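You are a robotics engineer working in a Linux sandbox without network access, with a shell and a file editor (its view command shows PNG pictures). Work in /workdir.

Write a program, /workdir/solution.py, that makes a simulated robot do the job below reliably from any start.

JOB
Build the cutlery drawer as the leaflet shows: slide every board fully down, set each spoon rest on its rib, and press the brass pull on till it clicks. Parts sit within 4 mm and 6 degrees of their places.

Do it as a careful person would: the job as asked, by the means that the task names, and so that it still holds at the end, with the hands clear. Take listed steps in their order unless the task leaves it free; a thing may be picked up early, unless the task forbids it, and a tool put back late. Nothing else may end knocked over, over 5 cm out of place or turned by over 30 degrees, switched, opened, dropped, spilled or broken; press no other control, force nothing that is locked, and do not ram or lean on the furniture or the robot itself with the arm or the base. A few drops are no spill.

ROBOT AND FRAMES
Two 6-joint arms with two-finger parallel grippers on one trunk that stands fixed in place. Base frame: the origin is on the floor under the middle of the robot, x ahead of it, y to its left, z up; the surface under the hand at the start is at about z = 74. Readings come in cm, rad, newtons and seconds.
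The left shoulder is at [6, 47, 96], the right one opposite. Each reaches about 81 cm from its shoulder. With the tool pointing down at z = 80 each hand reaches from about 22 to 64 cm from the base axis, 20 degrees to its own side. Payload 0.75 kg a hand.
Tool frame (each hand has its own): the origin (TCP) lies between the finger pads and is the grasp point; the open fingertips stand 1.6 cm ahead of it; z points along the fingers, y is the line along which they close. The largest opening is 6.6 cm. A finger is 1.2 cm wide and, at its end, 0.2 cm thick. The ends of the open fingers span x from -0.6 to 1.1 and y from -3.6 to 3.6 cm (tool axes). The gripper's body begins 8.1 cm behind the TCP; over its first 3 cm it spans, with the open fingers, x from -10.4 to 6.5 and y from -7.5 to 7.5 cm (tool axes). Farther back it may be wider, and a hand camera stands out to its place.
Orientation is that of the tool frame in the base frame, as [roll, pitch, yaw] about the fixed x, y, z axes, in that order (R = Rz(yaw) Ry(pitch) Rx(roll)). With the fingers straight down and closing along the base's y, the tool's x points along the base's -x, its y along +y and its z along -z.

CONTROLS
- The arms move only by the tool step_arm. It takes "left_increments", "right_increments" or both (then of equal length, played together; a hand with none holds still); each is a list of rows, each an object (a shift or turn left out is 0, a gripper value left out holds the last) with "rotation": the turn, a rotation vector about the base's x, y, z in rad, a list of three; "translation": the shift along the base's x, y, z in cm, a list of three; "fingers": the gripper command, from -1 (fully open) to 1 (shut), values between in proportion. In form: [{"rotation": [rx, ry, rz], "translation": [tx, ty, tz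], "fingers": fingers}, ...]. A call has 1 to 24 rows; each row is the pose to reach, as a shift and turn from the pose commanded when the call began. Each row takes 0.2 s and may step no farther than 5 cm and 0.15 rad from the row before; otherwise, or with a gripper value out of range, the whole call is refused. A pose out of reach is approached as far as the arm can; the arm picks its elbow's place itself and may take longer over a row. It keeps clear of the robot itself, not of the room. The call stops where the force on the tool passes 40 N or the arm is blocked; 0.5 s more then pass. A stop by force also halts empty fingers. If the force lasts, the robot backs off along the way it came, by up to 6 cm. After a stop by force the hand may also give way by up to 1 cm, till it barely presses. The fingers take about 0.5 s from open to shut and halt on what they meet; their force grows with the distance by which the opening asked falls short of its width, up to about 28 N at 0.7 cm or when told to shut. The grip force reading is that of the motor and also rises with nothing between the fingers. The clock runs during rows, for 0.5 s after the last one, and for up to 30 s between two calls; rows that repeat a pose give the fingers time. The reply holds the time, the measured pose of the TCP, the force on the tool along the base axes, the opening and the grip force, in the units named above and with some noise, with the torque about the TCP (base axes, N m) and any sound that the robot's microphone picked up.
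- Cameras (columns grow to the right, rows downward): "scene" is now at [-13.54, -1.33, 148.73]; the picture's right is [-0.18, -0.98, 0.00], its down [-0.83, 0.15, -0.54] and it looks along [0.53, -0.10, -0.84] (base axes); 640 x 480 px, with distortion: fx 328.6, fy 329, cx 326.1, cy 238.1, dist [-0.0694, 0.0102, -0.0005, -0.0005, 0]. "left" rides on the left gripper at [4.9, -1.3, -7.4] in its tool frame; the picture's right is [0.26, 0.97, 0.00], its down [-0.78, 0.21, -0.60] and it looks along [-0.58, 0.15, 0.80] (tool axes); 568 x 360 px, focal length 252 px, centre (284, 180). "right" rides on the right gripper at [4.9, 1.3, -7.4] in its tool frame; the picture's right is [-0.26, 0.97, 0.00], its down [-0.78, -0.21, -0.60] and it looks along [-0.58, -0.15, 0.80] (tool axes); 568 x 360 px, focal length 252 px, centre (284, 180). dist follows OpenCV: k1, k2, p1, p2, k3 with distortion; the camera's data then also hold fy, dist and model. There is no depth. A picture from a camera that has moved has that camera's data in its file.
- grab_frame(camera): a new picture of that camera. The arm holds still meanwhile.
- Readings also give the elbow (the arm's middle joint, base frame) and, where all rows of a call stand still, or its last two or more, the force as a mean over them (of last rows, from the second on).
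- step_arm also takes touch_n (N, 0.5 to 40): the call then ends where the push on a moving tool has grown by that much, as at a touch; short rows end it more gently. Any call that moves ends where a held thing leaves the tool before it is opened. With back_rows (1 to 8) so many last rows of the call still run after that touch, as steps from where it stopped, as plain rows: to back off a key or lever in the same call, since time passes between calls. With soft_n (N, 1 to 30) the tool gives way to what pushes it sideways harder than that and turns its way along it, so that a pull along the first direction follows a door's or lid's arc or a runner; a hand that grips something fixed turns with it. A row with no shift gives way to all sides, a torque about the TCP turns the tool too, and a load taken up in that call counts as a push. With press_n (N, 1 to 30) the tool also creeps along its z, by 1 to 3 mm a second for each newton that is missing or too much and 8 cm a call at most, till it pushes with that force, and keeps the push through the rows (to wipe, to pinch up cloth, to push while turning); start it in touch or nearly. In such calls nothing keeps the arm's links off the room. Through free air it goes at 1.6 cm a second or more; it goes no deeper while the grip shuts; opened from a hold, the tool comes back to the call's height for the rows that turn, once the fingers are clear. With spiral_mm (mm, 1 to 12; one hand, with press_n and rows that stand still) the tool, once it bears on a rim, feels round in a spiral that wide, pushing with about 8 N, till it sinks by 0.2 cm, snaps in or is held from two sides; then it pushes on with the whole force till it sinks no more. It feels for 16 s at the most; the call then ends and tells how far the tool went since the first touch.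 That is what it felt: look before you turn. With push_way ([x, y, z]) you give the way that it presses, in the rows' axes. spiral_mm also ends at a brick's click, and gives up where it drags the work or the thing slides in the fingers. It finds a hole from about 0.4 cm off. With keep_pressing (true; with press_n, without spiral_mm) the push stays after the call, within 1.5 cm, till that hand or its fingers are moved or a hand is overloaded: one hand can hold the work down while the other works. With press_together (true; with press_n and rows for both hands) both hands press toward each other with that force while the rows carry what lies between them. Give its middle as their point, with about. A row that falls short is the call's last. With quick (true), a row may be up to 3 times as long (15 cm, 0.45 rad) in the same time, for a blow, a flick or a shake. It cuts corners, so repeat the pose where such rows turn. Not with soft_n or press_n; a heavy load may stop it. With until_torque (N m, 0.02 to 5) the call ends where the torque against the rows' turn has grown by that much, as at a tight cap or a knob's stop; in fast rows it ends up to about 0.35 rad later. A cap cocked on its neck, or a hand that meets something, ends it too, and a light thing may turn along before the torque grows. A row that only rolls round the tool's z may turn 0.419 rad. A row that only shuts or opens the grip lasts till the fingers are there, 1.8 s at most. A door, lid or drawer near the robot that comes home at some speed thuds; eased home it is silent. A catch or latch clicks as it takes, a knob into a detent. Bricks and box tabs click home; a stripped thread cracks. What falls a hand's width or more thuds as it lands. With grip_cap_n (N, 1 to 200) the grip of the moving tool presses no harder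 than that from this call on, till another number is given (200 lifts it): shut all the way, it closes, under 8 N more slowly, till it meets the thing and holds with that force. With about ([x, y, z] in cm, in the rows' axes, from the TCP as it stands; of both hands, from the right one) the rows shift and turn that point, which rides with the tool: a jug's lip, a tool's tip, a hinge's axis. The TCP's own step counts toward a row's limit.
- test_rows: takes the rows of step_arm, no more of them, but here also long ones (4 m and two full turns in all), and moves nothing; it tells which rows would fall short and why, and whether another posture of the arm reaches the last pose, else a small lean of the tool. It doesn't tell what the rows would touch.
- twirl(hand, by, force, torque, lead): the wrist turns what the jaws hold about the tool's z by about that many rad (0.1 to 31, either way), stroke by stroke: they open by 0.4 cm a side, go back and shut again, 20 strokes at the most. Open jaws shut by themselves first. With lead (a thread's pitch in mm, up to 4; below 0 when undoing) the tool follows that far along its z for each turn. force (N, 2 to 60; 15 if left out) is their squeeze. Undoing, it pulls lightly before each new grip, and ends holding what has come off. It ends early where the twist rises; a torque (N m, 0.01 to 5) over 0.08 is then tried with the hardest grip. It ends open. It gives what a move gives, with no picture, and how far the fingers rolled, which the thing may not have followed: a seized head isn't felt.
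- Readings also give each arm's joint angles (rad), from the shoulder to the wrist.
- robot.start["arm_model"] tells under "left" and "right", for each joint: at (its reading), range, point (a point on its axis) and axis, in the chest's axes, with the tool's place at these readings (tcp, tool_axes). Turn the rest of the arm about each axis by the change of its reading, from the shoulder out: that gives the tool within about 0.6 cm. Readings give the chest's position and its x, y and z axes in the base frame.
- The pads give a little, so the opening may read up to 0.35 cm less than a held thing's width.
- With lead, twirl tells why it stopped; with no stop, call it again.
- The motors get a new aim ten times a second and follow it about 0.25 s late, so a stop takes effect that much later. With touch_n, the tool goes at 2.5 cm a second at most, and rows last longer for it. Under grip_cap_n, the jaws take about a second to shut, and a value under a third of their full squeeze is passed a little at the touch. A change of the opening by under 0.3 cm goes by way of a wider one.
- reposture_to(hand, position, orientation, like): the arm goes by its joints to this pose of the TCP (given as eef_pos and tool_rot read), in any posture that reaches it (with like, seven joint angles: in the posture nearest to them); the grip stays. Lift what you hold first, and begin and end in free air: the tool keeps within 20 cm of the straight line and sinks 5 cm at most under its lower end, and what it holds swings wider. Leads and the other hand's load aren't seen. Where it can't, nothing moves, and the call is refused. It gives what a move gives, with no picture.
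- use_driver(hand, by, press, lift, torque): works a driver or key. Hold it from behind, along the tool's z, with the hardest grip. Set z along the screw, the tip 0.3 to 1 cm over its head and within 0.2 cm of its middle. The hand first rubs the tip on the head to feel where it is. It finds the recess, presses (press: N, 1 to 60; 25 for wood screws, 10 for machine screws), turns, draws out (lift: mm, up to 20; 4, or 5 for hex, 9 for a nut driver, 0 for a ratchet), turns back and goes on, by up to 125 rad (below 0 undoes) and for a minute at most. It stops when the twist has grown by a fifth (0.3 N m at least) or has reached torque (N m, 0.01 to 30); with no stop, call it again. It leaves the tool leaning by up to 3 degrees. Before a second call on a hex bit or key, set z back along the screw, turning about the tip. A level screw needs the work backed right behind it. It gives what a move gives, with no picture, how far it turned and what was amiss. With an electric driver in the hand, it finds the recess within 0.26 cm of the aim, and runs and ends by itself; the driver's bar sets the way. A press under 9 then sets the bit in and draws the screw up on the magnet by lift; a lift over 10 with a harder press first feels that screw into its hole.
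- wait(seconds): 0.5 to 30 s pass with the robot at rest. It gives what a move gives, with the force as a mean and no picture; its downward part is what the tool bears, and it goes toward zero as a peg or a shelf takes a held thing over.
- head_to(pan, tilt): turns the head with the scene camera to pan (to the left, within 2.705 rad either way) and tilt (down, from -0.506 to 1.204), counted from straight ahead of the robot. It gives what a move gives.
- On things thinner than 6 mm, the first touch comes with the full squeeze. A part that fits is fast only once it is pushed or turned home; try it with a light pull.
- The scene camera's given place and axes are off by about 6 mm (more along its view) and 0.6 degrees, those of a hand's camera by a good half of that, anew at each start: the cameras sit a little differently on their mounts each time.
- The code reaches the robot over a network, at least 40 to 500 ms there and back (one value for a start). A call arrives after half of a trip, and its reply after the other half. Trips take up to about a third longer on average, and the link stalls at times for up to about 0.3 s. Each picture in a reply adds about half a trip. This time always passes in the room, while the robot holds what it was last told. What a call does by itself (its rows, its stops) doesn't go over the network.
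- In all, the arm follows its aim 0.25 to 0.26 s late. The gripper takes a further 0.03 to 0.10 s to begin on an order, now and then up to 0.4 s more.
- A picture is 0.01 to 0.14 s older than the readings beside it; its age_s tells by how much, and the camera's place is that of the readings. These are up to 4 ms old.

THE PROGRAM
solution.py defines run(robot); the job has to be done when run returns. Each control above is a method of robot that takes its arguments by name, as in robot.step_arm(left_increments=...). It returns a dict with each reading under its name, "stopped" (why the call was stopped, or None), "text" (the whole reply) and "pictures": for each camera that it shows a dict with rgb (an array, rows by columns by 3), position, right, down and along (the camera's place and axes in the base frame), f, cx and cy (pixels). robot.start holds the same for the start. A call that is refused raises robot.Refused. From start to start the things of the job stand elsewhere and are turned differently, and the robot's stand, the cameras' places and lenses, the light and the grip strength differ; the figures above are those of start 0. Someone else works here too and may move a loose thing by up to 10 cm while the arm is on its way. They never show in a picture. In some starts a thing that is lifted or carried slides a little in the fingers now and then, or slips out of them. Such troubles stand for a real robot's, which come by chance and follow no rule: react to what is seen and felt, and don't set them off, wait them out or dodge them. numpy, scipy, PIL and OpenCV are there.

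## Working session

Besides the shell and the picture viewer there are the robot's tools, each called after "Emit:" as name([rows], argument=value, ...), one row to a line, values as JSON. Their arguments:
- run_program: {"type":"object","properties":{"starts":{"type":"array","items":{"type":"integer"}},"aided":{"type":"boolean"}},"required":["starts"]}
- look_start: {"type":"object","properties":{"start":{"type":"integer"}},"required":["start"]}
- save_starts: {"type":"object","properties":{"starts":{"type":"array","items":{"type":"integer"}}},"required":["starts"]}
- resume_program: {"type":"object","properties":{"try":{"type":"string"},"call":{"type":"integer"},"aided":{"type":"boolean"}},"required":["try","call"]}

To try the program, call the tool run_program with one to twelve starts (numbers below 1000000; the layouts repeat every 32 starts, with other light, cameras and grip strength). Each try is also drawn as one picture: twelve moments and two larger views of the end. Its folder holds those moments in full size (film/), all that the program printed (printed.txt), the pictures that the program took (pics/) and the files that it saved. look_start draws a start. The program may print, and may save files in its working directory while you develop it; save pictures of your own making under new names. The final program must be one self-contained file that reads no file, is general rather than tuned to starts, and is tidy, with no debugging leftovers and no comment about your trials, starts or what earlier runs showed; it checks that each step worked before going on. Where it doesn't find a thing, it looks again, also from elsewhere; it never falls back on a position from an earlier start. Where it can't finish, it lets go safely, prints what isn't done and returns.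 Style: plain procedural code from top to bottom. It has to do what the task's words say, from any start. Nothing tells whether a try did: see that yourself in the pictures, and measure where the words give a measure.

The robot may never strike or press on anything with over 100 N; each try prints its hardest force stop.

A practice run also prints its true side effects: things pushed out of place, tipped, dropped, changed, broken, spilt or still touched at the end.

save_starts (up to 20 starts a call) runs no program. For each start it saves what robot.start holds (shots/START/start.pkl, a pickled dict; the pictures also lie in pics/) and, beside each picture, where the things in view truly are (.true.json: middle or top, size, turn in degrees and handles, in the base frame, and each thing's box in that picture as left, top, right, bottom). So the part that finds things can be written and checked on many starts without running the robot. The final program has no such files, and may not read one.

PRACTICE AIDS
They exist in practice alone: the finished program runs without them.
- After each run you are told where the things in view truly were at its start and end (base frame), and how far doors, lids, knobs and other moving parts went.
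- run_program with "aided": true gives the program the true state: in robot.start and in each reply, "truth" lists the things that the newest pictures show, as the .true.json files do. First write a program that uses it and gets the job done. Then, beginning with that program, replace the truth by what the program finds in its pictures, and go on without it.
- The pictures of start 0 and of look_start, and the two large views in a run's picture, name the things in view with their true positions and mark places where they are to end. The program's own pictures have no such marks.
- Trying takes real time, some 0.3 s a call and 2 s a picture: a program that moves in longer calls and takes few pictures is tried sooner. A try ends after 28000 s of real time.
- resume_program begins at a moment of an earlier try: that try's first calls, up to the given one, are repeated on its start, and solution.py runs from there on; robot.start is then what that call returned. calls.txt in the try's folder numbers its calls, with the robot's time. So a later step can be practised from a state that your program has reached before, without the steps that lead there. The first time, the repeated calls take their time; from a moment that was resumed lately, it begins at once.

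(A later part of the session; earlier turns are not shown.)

Emit:
run_program(starts=[1,7,15,33,34,35,36,38,43,45,49,50], aided=true)

```text
start 1: the program ran to its end; ended at 515 s after 199 calls; force stops 0; side effects: none; picture: runs/037_start1/film.png
truly, at the start (base frame, cm): drawer shell middle [40.8, 1.0, 77.5], turned 92.0 degrees; grooved end board middle [39.5, 36.5, 77.6], turned -90.0 degrees; grooved end board middle [39.5, 32.5, 77.6], turned -90.0 degrees; long divider middle [39.5, 28.5, 77.0], turned 0.0 degrees; long divider middle [39.5, 24.7, 77.0], turned 0.0 degrees; long divider middle [39.5, 20.9, 77.0], turned 0.0 degrees; cross divider middle [42.5, -30.0, 77.0], turned -90.0 degrees; cross divider middle [42.5, -33.8, 77.0], turned -90.0 degrees; spoon rest middle [63.7, -34.6, 75.3], turned 120.0 degrees; spoon rest middle [57.9, -48.1, 75.3], turned 152.0 degrees; spoon rest middle [23.0, -39.0, 75.3], turned -40.0 degrees; spoon rest middle [39.0, -48.1, 75.3], turned -171.0 degrees; drawer front middle [42.5, -38.5, 78.8], turned -90.0 degrees; edge pull middle [51.3, -21.2, 74.8], turned -1.0 degrees; drawer leaflet middle [73.7, -7.1, 87.3], turned -94.0 degrees
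truly, at the end (base frame, cm): drawer shell middle [40.8, 1.0, 77.5], turned 92.0 degrees; grooved end board middle [39.5, 36.5, 77.6], turned -90.0 degrees; grooved end board middle [39.5, 32.5, 77.6], turned -90.0 degrees; long divider middle [39.5, 28.5, 77.0], turned 0.0 degrees; long divider middle [39.5, 24.7, 77.0], turned 0.0 degrees; long divider middle [39.5, 20.9, 77.0], turned 0.0 degrees; cross divider middle [42.5, -30.0, 77.0], turned -90.0 degrees; cross divider middle [42.5, -33.8, 77.0], turned -90.0 degrees; spoon rest middle [63.7, -34.6, 75.3], turned 120.0 degrees; spoon rest middle [57.9, -48.1, 75.3], turned 152.0 degrees; spoon rest middle [23.0, -39.0, 75.3], turned -40.0 degrees; spoon rest middle [39.0, -48.1, 75.3], turned -171.0 degrees; drawer front middle [42.7, -55.0, 78.2], turned -86.0 degrees; edge pull middle [51.3, -21.2, 74.8], turned -1.0 degrees

start 7: the program ran to its end; ended at 661 s after 293 calls; force stops 0; side effects: none; picture: runs/037_start7/film.png
truly, at the start (base frame, cm): drawer shell middle [34.8, -0.8, 77.5], turned -100.0 degrees; grooved end board middle [39.5, 36.5, 77.6], turned -90.0 degrees; grooved end board middle [39.5, 32.5, 77.6], turned -90.0 degrees; long divider middle [39.5, 28.5, 77.0], turned 0.0 degrees; long divider middle [39.5, 24.7, 77.0], turned 0.0 degrees; long divider middle [39.5, 20.9, 77.0], turned 0.0 degrees; cross divider middle [42.5, -30.0, 77.0], turned -90.0 degrees; cross divider middle [42.5, -33.8, 77.0], turned -90.0 degrees; spoon rest middle [35.1, -56.5, 75.3], turned -173.0 degrees; spoon rest middle [55.3, -47.6, 75.3], turned -76.0 degrees; spoon rest middle [29.9, -49.9, 75.3], turned -121.0 degrees; spoon rest middle [48.2, -47.6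, 75.3], turned 18.0 degrees; drawer front middle [42.5, -38.5, 78.8], turned -90.0 degrees; edge pull middle [29.2, -24.7, 74.8], turned -26.0 degrees; drawer leaflet middle [76.0, -2.7, 87.3], turned -88.0 degrees
truly, at the end (base frame, cm): drawer shell middle [34.8, -0.8, 77.5], turned -100.0 degrees; grooved end board middle [39.5, 36.5, 77.6], turned -90.0 degrees; grooved end board middle [39.5, 32.5, 77.6], turned -90.0 degrees; long divider middle [39.5, 28.5, 77.0], turned 0.0 degrees; long divider middle [39.5, 24.7, 77.0], turned 0.0 degrees; long divider middle [39.5, 20.9, 77.0], turned 0.0 degrees; cross divider middle [42.5, -30.0, 77.0], turned -90.0 degrees; cross divider middle [42.5, -33.8, 77.0], turned -90.0 degrees; spoon rest middle [35.1, -56.5, 75.3], turned -173.0 degrees; spoon rest middle [55.0, -46.9, 75.3], turned -71.0 degrees; spoon rest middle [29.9, -49.9, 75.3], turned -121.0 degrees; spoon rest middle [48.2, -47.6, 75.3], turned 18.0 degrees; drawer front middle [52.2, -49.8, 78.2], turned -71.0 degrees; edge pull middle [29.2, -24.7, 74.8], turned -26.0 degrees

start 15: the program ran to its end; ended at 402 s after 148 calls; force stops 0; side effects: none; picture: runs/037_start15/film.png
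truly, at the start (base frame, cm): drawer shell middle [42.5, 4.5, 77.5], turned -2.0 degrees; grooved end board middle [39.5, 36.5, 77.6], turned -90.0 degrees; grooved end board middle [39.5, 32.5, 77.6], turned -90.0 degrees; long divider middle [39.5, 28.5, 77.0], turned 0.0 degrees; long divider middle [39.5, 24.7, 77.0], turned 0.0 degrees; long divider middle [39.5, 20.9, 77.0], turned 0.0 degrees; cross divider middle [42.5, -30.0, 77.0], turned -90.0 degrees; cross divider middle [42.5, -33.8, 77.0], turned -90.0 degrees; spoon rest middle [41.9, -19.9, 75.3], turned -121.0 degrees; spoon rest middle [29.3, -54.2, 75.3], turned 119.0 degrees; spoon rest middle [54.9, -17.3, 75.3], turned -158.0 degrees; spoon rest middle [40.8, -13.6, 75.3], turned -9.0 degrees; drawer front middle [53.1, -49.0, 78.2], turned 102.0 degrees; edge pull middle [26.9, -13.2, 74.8], turned 158.0 degrees
truly, at the end (base frame, cm): drawer shell middle [42.5, 4.5, 77.5], turned -2.0 degrees; grooved end board middle [39.5, 36.5, 77.6], turned -90.0 degrees; grooved end board middle [39.5, 32.5, 77.6], turned -90.0 degrees; long divider middle [39.5, 28.5, 77.0], turned 0.0 degrees; long divider middle [39.5, 24.7, 77.0], turned 0.0 degrees; long divider middle [39.5, 20.9, 77.0], turned 0.0 degrees; cross divider middle [42.5, -30.0, 77.0], turned -90.0 degrees; cross divider middle [42.5, -33.8, 77.0], turned -90.0 degrees; spoon rest middle [41.9, -19.9, 75.3], turned -121.0 degrees; spoon rest middle [29.3, -54.2, 75.3], turned 119.0 degrees; spoon rest middle [54.9, -17.3, 75.3], turned -158.0 degrees; spoon rest middle [40.8, -13.6, 75.3], turned -9.0 degrees; drawer front middle [52.3, -55.1, 75.1], turned -64.0 degrees; edge pull middle [26.9, -13.2, 74.8], turned 158.0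 degrees

start 33: the program ran to its end; ended at 1114 s after 422 calls; force stops 0; side effects: none; picture: runs/037_start33/film.png
truly, at the start (base frame, cm): drawer shell middle [40.8, 1.0, 77.5], turned 92.0 degrees; grooved end board middle [39.5, 36.5, 77.6], turned -90.0 degrees; grooved end board middle [39.5, 32.5, 77.6], turned -90.0 degrees; long divider middle [39.5, 28.5, 77.0], turned 0.0 degrees; long divider middle [39.5, 24.7, 77.0], turned 0.0 degrees; long divider middle [39.5, 20.9, 77.0], turned 0.0 degrees; cross divider middle [42.5, -30.0, 77.0], turned -90.0 degrees; cross divider middle [42.5, -33.8, 77.0], turned -90.0 degrees; spoon rest middle [63.7, -34.6, 75.3], turned 120.0 degrees; spoon rest middle [57.9, -48.1, 75.3], turned 152.0 degrees; spoon rest middle [23.0, -39.0, 75.3], turned -40.0 degrees; spoon rest middle [39.0, -48.1, 75.3], turned -171.0 degrees; drawer front middle [42.5, -38.5, 78.8], turned -90.0 degrees; edge pull middle [51.3, -21.2, 74.8], turned -1.0 degrees; drawer leaflet middle [73.7, -7.1, 87.3], turned -94.0 degrees
truly, at the end (base frame, cm): drawer shell middle [40.9, -2.2, 77.5], turned -33.0 degrees; grooved end board middle [40.8, 29.3, 78.8], turned -90.0 degrees; grooved end board middle [39.5, 32.7, 77.7], turned -90.0 degrees; long divider middle [39.5, 28.3, 77.0], turned 0.0 degrees; long divider middle [39.5, 24.7, 77.0], turned 0.0 degrees; long divider middle [39.5, 20.9, 77.0], turned 0.0 degrees; cross divider middle [42.5, -30.0, 77.0], turned -90.0 degrees; cross divider middle [42.5, -33.8, 77.0], turned -90.0 degrees; spoon rest middle [63.7, -34.6, 75.3], turned 120.0 degrees; spoon rest middle [63.4, -42.1, 75.3], turned -74.0 degrees; spoon rest middle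 [23.0, -39.0, 75.3], turned -40.0 degrees; spoon rest middle [39.0, -48.1, 75.3], turned -171.0 degrees; drawer front middle [42.5, -38.5, 78.8], turned -90.0 degrees; edge pull middle [58.3, -14.9, 74.8], turned -26.0 degrees; drawer leaflet middle [74.1, -7.0, 87.3], turned -93.0 degrees

start 34: the program ran to its end; ended at 981 s after 346 calls; force stops 0; side effects: none; picture: runs/037_start34/film.png
truly, at the start (base frame, cm): drawer shell middle [41.5, -4.3, 77.5], turned -92.0 degrees; grooved end board middle [39.5, 36.5, 77.6], turned -90.0 degrees; grooved end board middle [39.5, 32.5, 77.6], turned -90.0 degrees; long divider middle [39.5, 28.5, 77.0], turned 0.0 degrees; long divider middle [39.5, 24.7, 77.0], turned 0.0 degrees; long divider middle [39.5, 20.9, 77.0], turned 0.0 degrees; cross divider middle [42.5, -30.0, 77.0], turned -90.0 degrees; cross divider middle [42.5, -33.8, 77.0], turned -90.0 degrees; spoon rest middle [32.4, -45.0, 75.3], turned 157.0 degrees; spoon rest middle [31.1, -38.4, 75.3], turned 7.0 degrees; spoon rest middle [23.4, -45.0, 75.3], turned 178.0 degrees; spoon rest middle [62.0, -15.0, 75.3], turned -149.0 degrees; drawer front middle [61.8, -36.6, 78.2], turned 173.0 degrees; edge pull middle [52.3, -47.3, 74.8], turned -165.0 degrees
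truly, at the end (base frame, cm): drawer shell middle [33.3, -9.1, 77.5], turned -92.0 degrees; grooved end board middle [39.5, 36.5, 77.6], turned -90.0 degrees; grooved end board middle [39.5, 32.5, 77.6], turned -90.0 degrees; long divider middle [39.5, 28.5, 77.0], turned 0.0 degrees; long divider middle [39.5, 24.2, 79.7], turned -7.0 degrees; long divider middle [39.5, 20.9, 77.0], turned 0.0 degrees; cross divider middle [42.5, -30.0, 77.0], turned -90.0 degrees; cross divider middle [42.5, -33.8, 77.0], turned -90.0 degrees; spoon rest middle [45.8, -44.4, 75.2], turned 132.0 degrees; spoon rest middle [33.8, -54.2, 75.3], turned 134.0 degrees; spoon rest middle [44.2, -55.7, 75.3], turned 15.0 degrees; spoon rest middle [54.2, -56.8, 75.3], turned 120.0 degrees; drawer front middle [61.8, -36.6, 78.2], turned 173.0 degrees; edge pull middle [53.1, -47.9, 74.8], turned -60.0 degrees

start 35: the program ran to its end; ended at 921 s after 373 calls; force stops 0; side effects: none; picture: runs/037_start35/film.png
truly, at the start (base frame, cm): drawer shell middle [35.9, -2.7, 77.5], turned -94.0 degrees; grooved end board middle [39.5, 36.5, 77.6], turned -90.0 degrees; grooved end board middle [39.5, 32.5, 77.6], turned -90.0 degrees; long divider middle [39.5, 28.5, 77.0], turned 0.0 degrees; long divider middle [39.5, 24.7, 77.0], turned 0.0 degrees; long divider middle [39.5, 20.9, 77.0], turned 0.0 degrees; cross divider middle [42.5, -30.0, 77.0], turned -90.0 degrees; cross divider middle [42.5, -33.8, 77.0], turned -90.0 degrees; spoon rest middle [28.4, -51.6, 75.3], turned 5.0 degrees; spoon rest middle [55.9, -19.3, 75.3], turned -50.0 degrees; spoon rest middle [40.1, -46.4, 75.3], turned 164.0 degrees; spoon rest middle [53.9, -50.6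, 75.3], turned -123.0 degrees; drawer front middle [64.0, -42.7, 78.2], turned -4.0 degrees; edge pull middle [57.6, -26.9, 74.8], turned -15.0 degrees; drawer leaflet middle [74.0, 2.9, 87.3], turned -90.0 degrees
truly, at the end (base frame, cm): drawer shell middle [33.2, 0.2, 77.5], turned -94.0 degrees; grooved end board middle [39.5, 36.5, 77.6], turned -90.0 degrees; grooved end board middle [39.5, 32.5, 77.6], turned -90.0 degrees; long divider middle [39.5, 28.5, 77.0], turned 0.0 degrees; long divider middle [39.5, 24.7, 77.0], turned 0.0 degrees; long divider middle [39.5, 20.9, 77.0], turned 0.0 degrees; cross divider middle [35.0, -8.6, 78.6], turned 176.0 degrees; cross divider middle [42.5, -33.8, 77.0], turned -90.0 degrees; spoon rest middle [33.2, -56.2, 75.3], turned -105.0 degrees; spoon rest middle [44.7, -56.8, 75.3], turned -165.0 degrees; spoon rest middle [40.0, -48.1, 75.3], turned -75.0 degrees; spoon rest middle [53.4, -53.2, 75.3], turned -165.0 degrees; drawer front middle [64.0, -42.7, 78.2], turned -4.0 degrees; edge pull middle [46.8, -26.0, 75.0], turned 118.0 degrees

start 36: the program ran to its end; ended at 1021 s after 402 calls; force stops 0; side effects: none; picture: runs/037_start36/film.png
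truly, at the start (base frame, cm): drawer shell middle [44.8, -2.1, 77.5], turned -94.0 degrees; grooved end board middle [39.5, 36.5, 77.6], turned -90.0 degrees; grooved end board middle [39.5, 32.5, 77.6], turned -90.0 degrees; long divider middle [39.5, 28.5, 77.0], turned 0.0 degrees; long divider middle [39.5, 24.7, 77.0], turned 0.0 degrees; long divider middle [39.5, 20.9, 77.0], turned 0.0 degrees; cross divider middle [42.5, -30.0, 77.0], turned -90.0 degrees; cross divider middle [42.5, -33.8, 77.0], turned -90.0 degrees; spoon rest middle [35.2, -45.6, 75.3], turned -64.0 degrees; spoon rest middle [64.6, -37.0, 75.3], turned 83.0 degrees; spoon rest middle [34.7, -58.6, 75.3], turned 130.0 degrees; spoon rest middle [52.7, -49.6, 75.3], turned -45.0 degrees; drawer front middle [42.5, -38.5, 78.8], turned -90.0 degrees; edge pull middle [24.2, -21.4, 74.8], turned -129.0 degrees; drawer leaflet middle [73.8, -3.6, 87.3], turned -99.0 degrees
truly, at the end (base frame, cm): drawer shell middle [41.6, -3.9, 77.5], turned -54.0 degrees; grooved end board middle [42.3, 27.1, 79.8], turned -91.0 degrees; grooved end board middle [39.5, 32.5, 77.6], turned -90.0 degrees; long divider middle [39.5, 28.5, 77.0], turned 0.0 degrees; long divider middle [39.5, 24.7, 77.0], turned 0.0 degrees; long divider middle [39.5, 20.9, 77.0], turned 0.0 degrees; cross divider middle [42.5, -30.0, 77.0], turned -90.0 degrees; cross divider middle [42.5, -33.8, 77.0], turned -90.0 degrees; spoon rest middle [35.2, -45.6, 75.3], turned -64.0 degrees; spoon rest middle [64.6, -37.0, 75.3], turned 83.0 degrees; spoon rest middle [45.7, -51.7, 75.3], turned 174.0 degrees; spoon rest middle [52.7, -49.6, 75.3], turned -45.0 degrees; drawer front middle [42.5, -38.5, 78.8], turned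 -90.0 degrees; edge pull middle [29.1, -19.5, 74.8], turned -109.0 degrees

start 38: the program ran to its end; ended at 902 s after 400 calls; force stops 0; side effects: none; picture: runs/037_start38/film.png
truly, at the start (base frame, cm): drawer shell middle [40.8, 2.2, 77.5], turned -172.0 degrees; grooved end board middle [39.5, 36.5, 77.6], turned -90.0 degrees; grooved end board middle [39.5, 32.5, 77.6], turned -90.0 degrees; long divider middle [39.5, 28.5, 77.0], turned 0.0 degrees; long divider middle [39.5, 24.7, 77.0], turned 0.0 degrees; long divider middle [39.5, 20.9, 77.0], turned 0.0 degrees; cross divider middle [42.5, -30.0, 77.0], turned -90.0 degrees; cross divider middle [42.5, -33.8, 77.0], turned -90.0 degrees; spoon rest middle [52.1, -44.0, 75.3], turned -125.0 degrees; spoon rest middle [30.8, -17.5, 75.3], turned -114.0 degrees; spoon rest middle [43.3, -51.7, 75.3], turned -172.0 degrees; spoon rest middle [62.6, -42.0, 75.3], turned -134.0 degrees; drawer front middle [42.5, -38.5, 78.8], turned -90.0 degrees; edge pull middle [47.5, -21.6, 74.8], turned 104.0 degrees; drawer leaflet middle [76.1, -12.8, 87.3], turned -86.0 degrees
truly, at the end (base frame, cm): drawer shell middle [40.4, -1.0, 77.5], turned 160.0 degrees; grooved end board middle [39.5, 36.5, 77.6], turned -90.0 degrees; grooved end board middle [39.5, 32.5, 77.6], turned -90.0 degrees; long divider middle [39.5, 28.5, 77.0], turned 0.0 degrees; long divider middle [39.5, 24.7, 77.0], turned 0.0 degrees; long divider middle [39.5, 20.9, 77.0], turned 0.0 degrees; cross divider middle [43.2, -23.7, 75.6], turned -166.0 degrees; cross divider middle [42.5, -33.8, 77.0], turned -90.0 degrees; spoon rest middle [53.8, -49.2, 75.3], turned -13.0 degrees; spoon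 rest middle [31.7, -16.3, 75.2], turned -130.0 degrees; spoon rest middle [43.4, -50.0, 75.3], turned 2.0 degrees; spoon rest middle [33.7, -54.4, 75.3], turned 61.0 degrees; drawer front middle [58.5, -54.2, 78.2], turned -19.0 degrees; edge pull middle [47.5, -21.5, 74.8], turned 104.0 degrees

start 43: the program ran to its end; ended at 2169 s after 684 calls; force stops 0; side effects: none; picture: runs/037_start43/film.png
truly, at the start (base frame, cm): drawer shell middle [41.4, -7.0, 77.5], turned 19.0 degrees; grooved end board middle [39.5, 36.5, 77.6], turned -90.0 degrees; grooved end board middle [39.5, 32.5, 77.6], turned -90.0 degrees; long divider middle [39.5, 28.5, 77.0], turned 0.0 degrees; long divider middle [39.5, 24.7, 77.0], turned 0.0 degrees; long divider middle [39.5, 20.9, 77.0], turned 0.0 degrees; cross divider middle [42.5, -30.0, 77.0], turned -90.0 degrees; cross divider middle [42.5, -33.8, 77.0], turned -90.0 degrees; spoon rest middle [22.6, -46.0, 75.3], turned -26.0 degrees; spoon rest middle [42.0, -48.6, 75.3], turned 138.0 degrees; spoon rest middle [64.4, -32.2, 75.3], turned 158.0 degrees; spoon rest middle [49.4, -44.3, 75.3], turned -76.0 degrees; drawer front middle [42.5, -38.5, 78.8], turned -90.0 degrees; edge pull middle [33.8, -48.3, 74.8], turned 94.0 degrees; drawer leaflet middle [76.1, -4.5, 87.3], turned -91.0 degrees
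truly, at the end (base frame, cm): drawer shell middle [38.9, 5.2, 77.5], turned -1.0 degrees; grooved end board middle [39.5, 36.5, 77.6], turned -90.0 degrees; grooved end board middle [39.5, 32.5, 77.6], turned -90.0 degrees; long divider middle [39.5, 28.5, 77.0], turned 0.0 degrees; long divider middle [39.5, 24.7, 77.0], turned 0.0 degrees; long divider middle [39.5, 20.9, 77.0], turned 0.0 degrees; cross divider middle [42.5, -30.0, 77.0], turned -90.0 degrees; cross divider middle [42.5, -33.8, 77.0], turned -90.0 degrees; spoon rest middle [22.6, -46.0, 75.3], turned -26.0 degrees; spoon rest middle [42.0, -48.6, 75.3], turned 138.0 degrees; spoon rest middle [64.4, -32.2, 75.3], turned 158.0 degrees; spoon rest middle [49.4, -44.3, 75.3], turned -76.0 degrees; drawer front middle [42.5, -38.5, 78.8], turned -90.0 degrees; edge pull middle [33.8, -48.3, 74.8], turned 94.0 degrees

start 45: the program ran to its end; ended at 893 s after 358 calls; force stops 0; side effects: none; picture: runs/037_start45/film.png
truly, at the start (base frame, cm): drawer shell middle [44.0, -3.1, 77.5], turned -94.0 degrees; grooved end board middle [39.5, 36.5, 77.6], turned -90.0 degrees; grooved end board middle [39.5, 32.5, 77.6], turned -90.0 degrees; long divider middle [39.5, 28.5, 77.0], turned 0.0 degrees; long divider middle [39.5, 24.7, 77.0], turned 0.0 degrees; long divider middle [39.5, 20.9, 77.0], turned 0.0 degrees; cross divider middle [42.5, -30.0, 77.0], turned -90.0 degrees; cross divider middle [42.5, -33.8, 77.0], turned -90.0 degrees; spoon rest middle [24.2, -49.1, 75.3], turned -110.0 degrees; spoon rest middle [51.5, -47.7, 75.3], turned -92.0 degrees; spoon rest middle [38.8, -46.5, 75.3], turned -168.0 degrees; spoon rest middle [32.8, -43.6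, 75.3], turned -170.0 degrees; drawer front middle [42.5, -38.5, 78.8], turned -90.0 degrees; edge pull middle [37.4, -56.9, 74.8], turned 149.0 degrees; drawer leaflet middle [74.2, -10.7, 87.3], turned -82.0 degrees
truly, at the end (base frame, cm): drawer shell middle [44.0, -3.1, 77.5], turned -94.0 degrees; grooved end board middle [43.3, 29.9, 79.0], turned -91.0 degrees; grooved end board middle [39.5, 32.5, 77.6], turned -90.0 degrees; long divider middle [39.5, 28.5, 77.0], turned 0.0 degrees; long divider middle [39.5, 24.7, 77.0], turned 0.0 degrees; long divider middle [39.5, 20.9, 77.0], turned 0.0 degrees; cross divider middle [42.5, -30.0, 77.0], turned -90.0 degrees; cross divider middle [42.5, -33.8, 77.0], turned -90.0 degrees; spoon rest middle [30.1, -49.4, 75.3], turned 151.0 degrees; spoon rest middle [53.8, -48.9, 75.3], turned 135.0 degrees; spoon rest middle [42.6, -54.4, 75.3], turned 119.0 degrees; spoon rest middle [57.9, -56.1, 75.3], turned 135.0 degrees; drawer front middle [42.5, -38.5, 78.8], turned -90.0 degrees; edge pull middle [37.2, -46.3, 74.8], turned -15.0 degrees

start 49: the program ran to its end; ended at 1004 s after 383 calls; force stops 0; side effects: none; picture: runs/037_start49/film.png
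truly, at the start (base frame, cm): drawer shell middle [44.2, -4.1, 77.5], turned 103.0 degrees; grooved end board middle [39.5, 36.5, 77.6], turned -90.0 degrees; grooved end board middle [39.5, 32.5, 77.6], turned -90.0 degrees; long divider middle [39.5, 28.5, 77.0], turned 0.0 degrees; long divider middle [39.5, 24.7, 77.0], turned 0.0 degrees; long divider middle [39.5, 20.9, 77.0], turned 0.0 degrees; cross divider middle [42.5, -30.0, 77.0], turned -90.0 degrees; cross divider middle [42.5, -33.8, 77.0], turned -90.0 degrees; spoon rest middle [33.7, -47.2, 75.3], turned 31.0 degrees; spoon rest middle [40.2, -46.8, 75.3], turned -35.0 degrees; spoon rest middle [65.0, -36.2, 75.3], turned 6.0 degrees; spoon rest middle [60.6, -45.6, 75.3], turned 163.0 degrees; drawer front middle [42.5, -38.5, 78.8], turned -90.0 degrees; edge pull middle [25.5, -33.0, 75.8], turned -90.0 degrees; drawer leaflet middle [75.0, -9.7, 87.3], turned -100.0 degrees
truly, at the end (base frame, cm): drawer shell middle [35.4, -8.8, 77.5], turned 101.0 degrees; grooved end board middle [39.5, 36.5, 77.6], turned -90.0 degrees; grooved end board middle [39.5, 32.5, 77.6], turned -90.0 degrees; long divider middle [39.5, 28.5, 77.0], turned 0.0 degrees; long divider middle [44.0, 15.5, 74.3], turned 12.0 degrees; long divider middle [39.5, 21.1, 77.0], turned 0.0 degrees; cross divider middle [42.5, -30.0, 77.0], turned -90.0 degrees; cross divider middle [42.5, -33.8, 77.0], turned -90.0 degrees; spoon rest middle [34.9, -47.0, 75.3], turned -89.0 degrees; spoon rest middle [40.2, -55.6, 75.3], turned 1.0 degrees; spoon rest middle [30.7, -56.2, 75.3], turned -133.0 degrees; spoon rest middle [57.9, -47.2, 75.3], turned -106.0 degrees; drawer front middle [42.5, -38.5, 78.8], turned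 -90.0 degrees; edge pull middle [52.8, -54.3, 74.7], turned -19.0 degrees

start 50: the program ran to its end; ended at 1054 s after 430 calls; force stops 0; side effects: none; picture: runs/037_start50/film.png
truly, at the start (base frame, cm): drawer shell middle [40.3, -3.4, 77.5], turned -95.0 degrees; grooved end board middle [39.5, 36.5, 77.6], turned -90.0 degrees; grooved end board middle [39.5, 32.5, 77.6], turned -90.0 degrees; long divider middle [39.5, 28.5, 77.0], turned 0.0 degrees; long divider middle [39.5, 24.7, 77.0], turned 0.0 degrees; long divider middle [39.5, 20.9, 77.0], turned 0.0 degrees; cross divider middle [42.5, -30.0, 77.0], turned -90.0 degrees; cross divider middle [42.5, -33.8, 77.0], turned -90.0 degrees; spoon rest middle [35.4, -49.1, 75.3], turned 175.0 degrees; spoon rest middle [63.2, -36.5, 75.3], turned -59.0 degrees; spoon rest middle [61.4, -25.4, 75.3], turned 102.0 degrees; spoon rest middle [42.9, -50.9, 75.3], turned 160.0 degrees; drawer front middle [42.5, -38.5, 78.8], turned -90.0 degrees; edge pull middle [26.2, -28.0, 75.0], turned 174.0 degrees; drawer leaflet middle [76.5, -5.8, 87.3], turned -87.0 degrees
truly, at the end (base frame, cm): drawer shell middle [42.1, -7.9, 77.5], turned -23.0 degrees; grooved end board middle [39.5, 36.5, 77.6], turned -90.0 degrees; grooved end board middle [39.5, 32.5, 77.6], turned -90.0 degrees; long divider middle [39.5, 28.5, 77.0], turned 0.0 degrees; long divider middle [39.5, 24.7, 77.0], turned 0.0 degrees; long divider middle [39.5, 20.9, 77.0], turned 0.0 degrees; cross divider middle [37.0, -4.2, 75.7], turned -23.0 degrees; cross divider middle [42.5, -33.8, 77.0], turned -90.0 degrees; spoon rest middle [33.4, -56.1, 75.3], turned 165.0 degrees; spoon rest middle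 [54.2, -51.8, 75.3], turned -14.0 degrees; spoon rest middle [35.8, -45.2, 75.3], turned 79.0 degrees; drawer front middle [42.5, -38.5, 78.8], turned -90.0 degrees; edge pull middle [25.0, -27.3, 75.0], turned 173.0 degrees
```

```bash
cd /workdir; for s in 1 7 15; do echo == $s; awk '/FRONT dropped/{p=1} p' runs/037_start$s/log.txt | grep "FRONT [ds][re][ot][p ]\|pick -> F\|set_down\|STOP\|SOUND\|NO \|RESULT\|CRASH" | sed 's/ cpu.*//; s/sure.*true//; s/  */ /g; s/: the commanded.*//' | cut -c1-100 | head -17; done
```

```text
== 1
[216] FRONT dropped face 1 est [ 41. -61.9 75.1] up [0.01 1. 0. ] ([40.3, -62.1, 75.1], 90)
[251] FRONT set est [ 41. -62. 75.2] up [0. 1. 0.01] ([40.5, -62.2, 75.1], 90)
[304] set_down -> True
[304] FRONT set est [ 42.9 -56.9 78.2] up [0. 0. 1.] ([42.1, -57.3, 78.2], 0)
[312] RESULT 1 True real 555
[354] FRONT dropped face 1 est [ 43.3 -60.5 75.1] up [0. 1. 0.] ([42.6, -60.7, 75.1], 90)
[393] set_down -> True
[393] FRONT set est [ 43.2 -55.7 78.2] up [ 0. -0. 1.] ([42.7, -60.1, 75.1], 90)
[451] set_down -> True
[451] FRONT set est [ 43.4 -55.2 78.2] up [ 0. -0. 1.] ([43.0, -60.3, 75.1], 90)
[508] set_down -> True
[508] FRONT set est [ 43.4 -54.8 78.2] up [0. 0.01 1. ] ([42.7, -55.0, 78.2], 0)
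[514] RESULT 1 True real 929
== 7
[196] FRONT dropped face 1 est [ 55.1 -61.8 75.3] up [0.01 1. 0. ] ([54.9, -61.6, 75.1], 90)
[231] set_down -> True
[231] FRONT set est [ 56.1 -55.4 78.2] up [-0. 0. 1.] ([55.9, -55.5, 78.2], 0)
[241] RESULT 1 True real 397
[252] STOP stopped in row 10 (right hand): the held thing left the tool; the commanded pose is now t
[255] NO FIRST PICK
[326] FRONT dropped face 1 est [ 55.3 -60.8 75.1] up [0. 1. 0.] ([55.0, -60.7, 75.1], 90)
[365] set_down -> True
[365] FRONT set est [ 53.5 -57.1 78.2] up [ 0. -0. 1.] ([54.3, -59.2, 75.1], 90)
[426] set_down -> True
[426] FRONT set est [ 53.4 -54.1 78.2] up [-0. -0. 1.] ([53.2, -53.8, 78.2], 0)
[436] RESULT 1 True real 681
[490] FRONT dropped face 1 est [ 53.7 -57.3 75. ] up [0.01 1. 0. ] ([53.6, -57.2, 75.1], 90)
[532] set_down -> True
[532] FRONT set est [ 52.3 -52.9 78.2] up [ 0. -0. 1.] ([53.8, -56.2, 75.1], 90)
[594] set_down -> True
[594] FRONT set est [ 52.3 -52.2 78.2] up [ 0. -0. 1.] ([53.6, -55.5, 75.1], 90)
== 15
[218] FRONT dropped face 1 est [ 52.3 -55.7 75.2] up [0. 1. 0.01] ([51.6, -56.0, 75.1], 90)
[258] set_down -> True
[258] FRONT set est [ 51.8 -52.7 78.2] up [ 0. -0. 1.] ([52.9, -56.5, 75.1], 90)
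[320] set_down -> True
[320] FRONT set est [ 51.9 -52. 78.2] up [ 0. -0. 1.] ([52.6, -55.7, 75.1], 90)
[384] set_down -> True
[384] FRONT set est [ 51.4 -51. 78.2] up [ 0. -0. 1.] ([52.3, -55.1, 75.1], 90)
[401] RESULT 1 False real 748
```

```bash
cd /workdir && for s in 33 34 35 36 38 43 45 49 50; do echo == $s; grep "GOT\|PART\|GAVE\|CRASH\|STOP\|hand_over" runs/037_start$s/log.txt | sed 's/ cpu.*//; s/  */ /g; s/\[[-0-9. ]*\] real.*//; s/PART stock//; s/spoon rest/r/; s/ divider//; s/ board//; s/True True true/T/' | cut -c1-90 | uniq -f1 | awk '{k=$0; sub(/^\[[0-9]*\]/,"",k); if ($0 ~ /est/) {n++; if (n>1) next} else n=0; print}' | head -20; done
```

```text
== 33
[174] GOT end 0 
[402]  end est [42.4 28.1 76.4] up [0.08 0.07 0.99] False False true ([40.8, 29.2, 78.8], 
[402] GAVE UP end
[532] GOT pull 0 
[559]  pull est [ 53. -19.7 74.5] up [0.01 0.34 0.94] T ([52.4, -20.4, 74.7], 21)
[651] GOT pull 1 
[678]  pull est [ 61.4 -21.2 74.7] up [0.02 0.36 0.93] T ([60.7, -21.8, 74.7], 21)
[803] GOT pull 2 
[830]  pull est [ 58.9 -14.5 74.8] up [-0.01 0.01 1. ] T ([58.3, -14.9, 74.8], 0)
[862] GOT r 0 
[918]  r est [ 58.2 -40.5 75.3] up [ 0. -0.02 1. ] T ([57.4, -41.0, 75.3], 0)
[1000] GOT r 1 
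[1052]  r est [ 60.3 -41. 75.3] up [ 0. -0. 1.] T ([59.6, -41.4, 75.3], 0)
[1086] GOT r 2 
[1113]  r est [ 64.1 -41.8 75.3] up [ 0. -0.01 1. ] T ([63.4, -42.1, 75.3], 0)
== 34
[186] GOT long 0 
[305]  long est [41.6 16.8 87.5] up [-0.01 0.03 1. ] False False true ([39.5, 24.2, 79.7],
[305] GAVE UP long
[387] GOT r 0 
[418]  r est [ 40.7 -43.9 75. ] up [0.01 1. 0.02] T ([40.1, -44.5, 75.2], 90)
[505] GOT r 1 
[533]  r est [ 46.4 -44. 75.1] up [-0.01 1. -0. ] T ([45.8, -44.4, 75.2], 90)
== 35
[168] GOT cross 0 
[190]  cross est [ 41.7 -30. 77. ] up [-0. 0.04 1. ] T ([42.3, -30.0, 77.0], 0)
[211] GOT cross 1 
[236]  cross est [ 40.6 -28. 77.7] up [0.11 0.03 0.99] T ([41.1, -27.9, 77.6], 7)
[252] GOT cross 2 
[305]  cross est [65.9 7.8 75.1] up [-0.03 1. 0.02] T ([37.3, -14.1, 80.7], 19)
[335] GOT pull 0 
[376]  pull est [ 49.2 -22.4 74.6] up [ 0.03 -0.03 1. ] T ([49.3, -22.4, 74.8], 0)
[429] GOT pull 1 
[479]  pull est [ 46.5 -26. 75. ] up [-0.05 0.06 -1. ] T ([46.8, -26.0, 75.0], 176)
[921] GAVE UP pull
== 36
[193] GOT end 0 
[411]  end est [44.5 27.5 74.5] up [-0.03 1. -0.01] False False true ([42.3, 27.1, 79.8], 
[411] GAVE UP end
[501] GOT r 0 
[526]  r est [ 38.1 -57.2 73.2] up [0.03 0.08 1. ] T ([37.8, -56.8, 75.3], 0)
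[715] GOT r 1 
[751]  r est [ 44.9 -52.3 75.3] up [0. 0.01 1. ] T ([45.4, -52.7, 75.3], 0)
[774] GOT r 2 
[798]  r est [ 45.3 -51.5 75.3] up [-0. 0. 1.] T ([45.7, -51.7, 75.3], 0)
[861] GOT pull 0 
[895]  pull est [ 28.6 -19.6 74.7] up [-0.04 0.34 0.94] T ([29.0, -19.7, 74.7], 21)
== 38
[227] GOT cross 0 
[247]  cross est [ 42.1 -30.6 77. ] up [ 0. -0.02 1. ] T ([42.6, -29.9, 77.0], 0)
[267] GOT cross 1 
[294]  cross est [ 42.2 -28.1 77.7] up [ 0.11 -0.01 0.99] T ([42.7, -27.6, 77.7], 7)
[312] GOT cross 2 
[333]  cross est [ 42.6 -24.3 75.6] up [-0.11 0.99 0.11] T ([43.1, -23.7, 75.6], 87)
[401] GOT r 0 
[424]  r est [ 30.5 -18.2 75. ] up [-0.01 -0.01 1. ] T ([30.6, -17.6, 75.3], 0)
[447] GOT r 1 
[472]  r est [ 31.3 -16.6 75.1] up [-0. 1. -0.01] T ([31.7, -16.3, 75.2], 90)
[895] GAVE UP r
[895] GAVE UP pull
== 43
[539] STOP None ['left hand out of reach, approached as far as the arm can: row 10 (row 10
[2168] GAVE UP long
== 45
[148] GOT end 0 
[168]  end est [40.3 36.3 77.8] up [0. 0.03 1. ] T ([39.7, 36.5, 77.6], 0)
[183] GOT end 1 
[216]  end est [43.8 29.6 79. ] up [ 0. -0.01 1. ] T ([43.3, 29.9, 79.0], 0)
[674] GAVE UP end
[692] GOT pull 0 
[714]  pull est [ 39.3 -54.7 74.7] up [0.01 0.35 0.94] T ([39.3, -54.3, 74.7], 21)
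[784] GOT pull 1 
[808]  pull est [ 39.8 -53.5 74.7] up [-0.01 -0.01 1. ] T ([39.8, -53.4, 74.8], 0)
[832] GOT pull 2 
[893]  pull est [ 37.3 -46.6 74.9] up [ 0. 0.02 -1. ] T ([37.2, -46.3, 74.8], 180)
== 49
[202] GOT long 0 
[228]  long est [43.5 16.4 75.1] up [ 0.01 0.97 -0.22] T ([43.5, 17.0, 75.4], 120)
[398] hand_over -> False
[416]  long est [43.9 14.6 74.4] up [ 0.01 1. -0.06] T ([44.0, 15.3, 74.3], 90)
[723] GAVE UP long
[793] GOT pull 0 
[825]  pull est [ 52.6 -47.6 74.6] up [0. 0.34 0.94] T ([53.3, -46.9, 74.7], 21)
[956] GOT pull 1 
[1003]  pull est [ 51.9 -55.1 74.7] up [-0. 0.38 0.92] T ([52.8, -54.3, 74.7], 21)
== 50
[170] GOT cross 0 
[194]  cross est [ 42.7 -23.2 76.3] up [0. 0.03 1. ] T ([42.7, -23.1, 76.4], 0)
[211] GOT cross 1 
[238]  cross est [ 44. -24.4 74.2] up [-0.01 1. -0. ] T ([43.9, -24.4, 74.3], 90)
[391] hand_over -> True
[391] GOT cross 2 handed 
[531]  cross est [35. 5.5 88.6] up [0.19 0.54 0.82] False False true ([36.2, 6.0, 75.7], 9
[622] GOT r 0 
[680]  r est [ 35.8 -45.3 75.3] up [-0.03 0.01 -1. ] T ([35.8, -45.2, 75.3], 180)
```

```bash
cd /workdir && ls && wc -l src/*.py && cat mk.sh && cat exp.py | head -120
```

```text
__pycache__
an.py
bd.py
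cal.json
cal.pkl
cal.py
cal2.json
cal2.py
cal2_out.json
calf.py
core.py
d39.pkl
dr.py
dr2.py
drag.npy
e1.py
e2.py
e3.py
e4.py
e5.py
ed.py
ev.sh
ex.py
exp.py
exp_drop.py
exp_front.py
fk.py
geo.py
kin.py
lay.py
leaflets.pkl
lk.py
mk.sh
mont.py
o1.txt
o2.txt
pics
plot.py
runs
s0.txt
s1.txt
sh.sh
shots
sim.py
simrun
solution.py
src
src_ctx10
src_ctx4
src_ctx5
src_ctx6
src_ctx7
src_ctx8
src_ctx9
src_ctx9b
start0
t1.py
t10.py
t100.py
t101.py
t102.py
t103.py
t104.py
t105.py
t106.py
t11.py
t110.py
t111.py
t12.py
t13.py
t14.py
t2.py
t3.py
t4.py
t5.py
t6.py
t7.py
t8.py
t9.py
t90.py
t91.py
t92.py
t93.py
t94.py
t95.py
t96.py
t97.py
t98.py
t99.py
tf.py
tf2.py
tf3.py
tf4.py
tf5.py
top.txt
v
vis.py
   175 src/a_geometry.py
   160 src/b_shapes.py
   148 src/c_estimate.py
   291 src/d_vision.py
   109 src/dev.py
    97 src/e_track.py
   192 src/e_yfind.py
   244 src/f_motion.py
   411 src/g_plan.py
   242 src/h_skills.py
   325 src/i_seat.py
   174 src/j_survey.py
   142 src/y_run.py
  2710 total
#!/bin/sh
cd /workdir; cat src/[a-y]_*.py > core.py
if [ "$1" = final ]; then cp core.py solution.py; else cat core.py src/dev.py exp.py $1 > solution.py; fi
def report():
    s=start_number()
    P(' '.join(t.kind[:2]+' '+layout_err(t,s) for t in W.things if t.kind in ('shell','front','pull','spoon rest')))
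    P('missing',[t.kind for t in W.missing],'edge',W.table_edge,'offs',[(W.arm[h].T*1000).round(0) for h in HANDS])
_survey,_fit_part,_sits,_begin,_slide,_run=survey,fit_part,sits,begin,slide_shell,run
def begin(robot):
    _begin(robot); W.calls=0; W.robot=counted(robot); W.t0=time.time()
def survey():
    ok=_survey(); report(); save('s'); return ok
def fit_part(way):
    P('WAY',way.part.kind,way.hand,way.seat,way.grip[:3,2:].T.ravel(),f'{way.value:.1f}','real',int(time.time()-W.t0)); W.way=way
    ok=_fit_part(way); save(str(sum(t.seat is not None for t in W.things))+('' if ok else f'f{W.setbacks}')); return ok
def sits(way):
    ok=_sits(way); P('SITS',ok,mm(misfit(way)),f'{way.part.share or 0:.2f}',true_in_shell(way.part) if hasattr(W,'truth') else ''); return ok
def slide_shell(path):
    ok=_slide(path); P('SHELL',place(W.shell)[:2,3].round(0),round(np.degrees(yaw_of(place(W.shell)))),'goal',path[-1][:2,3].round(0),round(np.degrees(yaw_of(path[-1])))); return ok
def run(robot):
    try: _run(robot)
    except Exception: P('CRASH',traceback.format_exc()); save('crash')
    P('END',[(k,s) for k,s,_ in open_jobs()])
```

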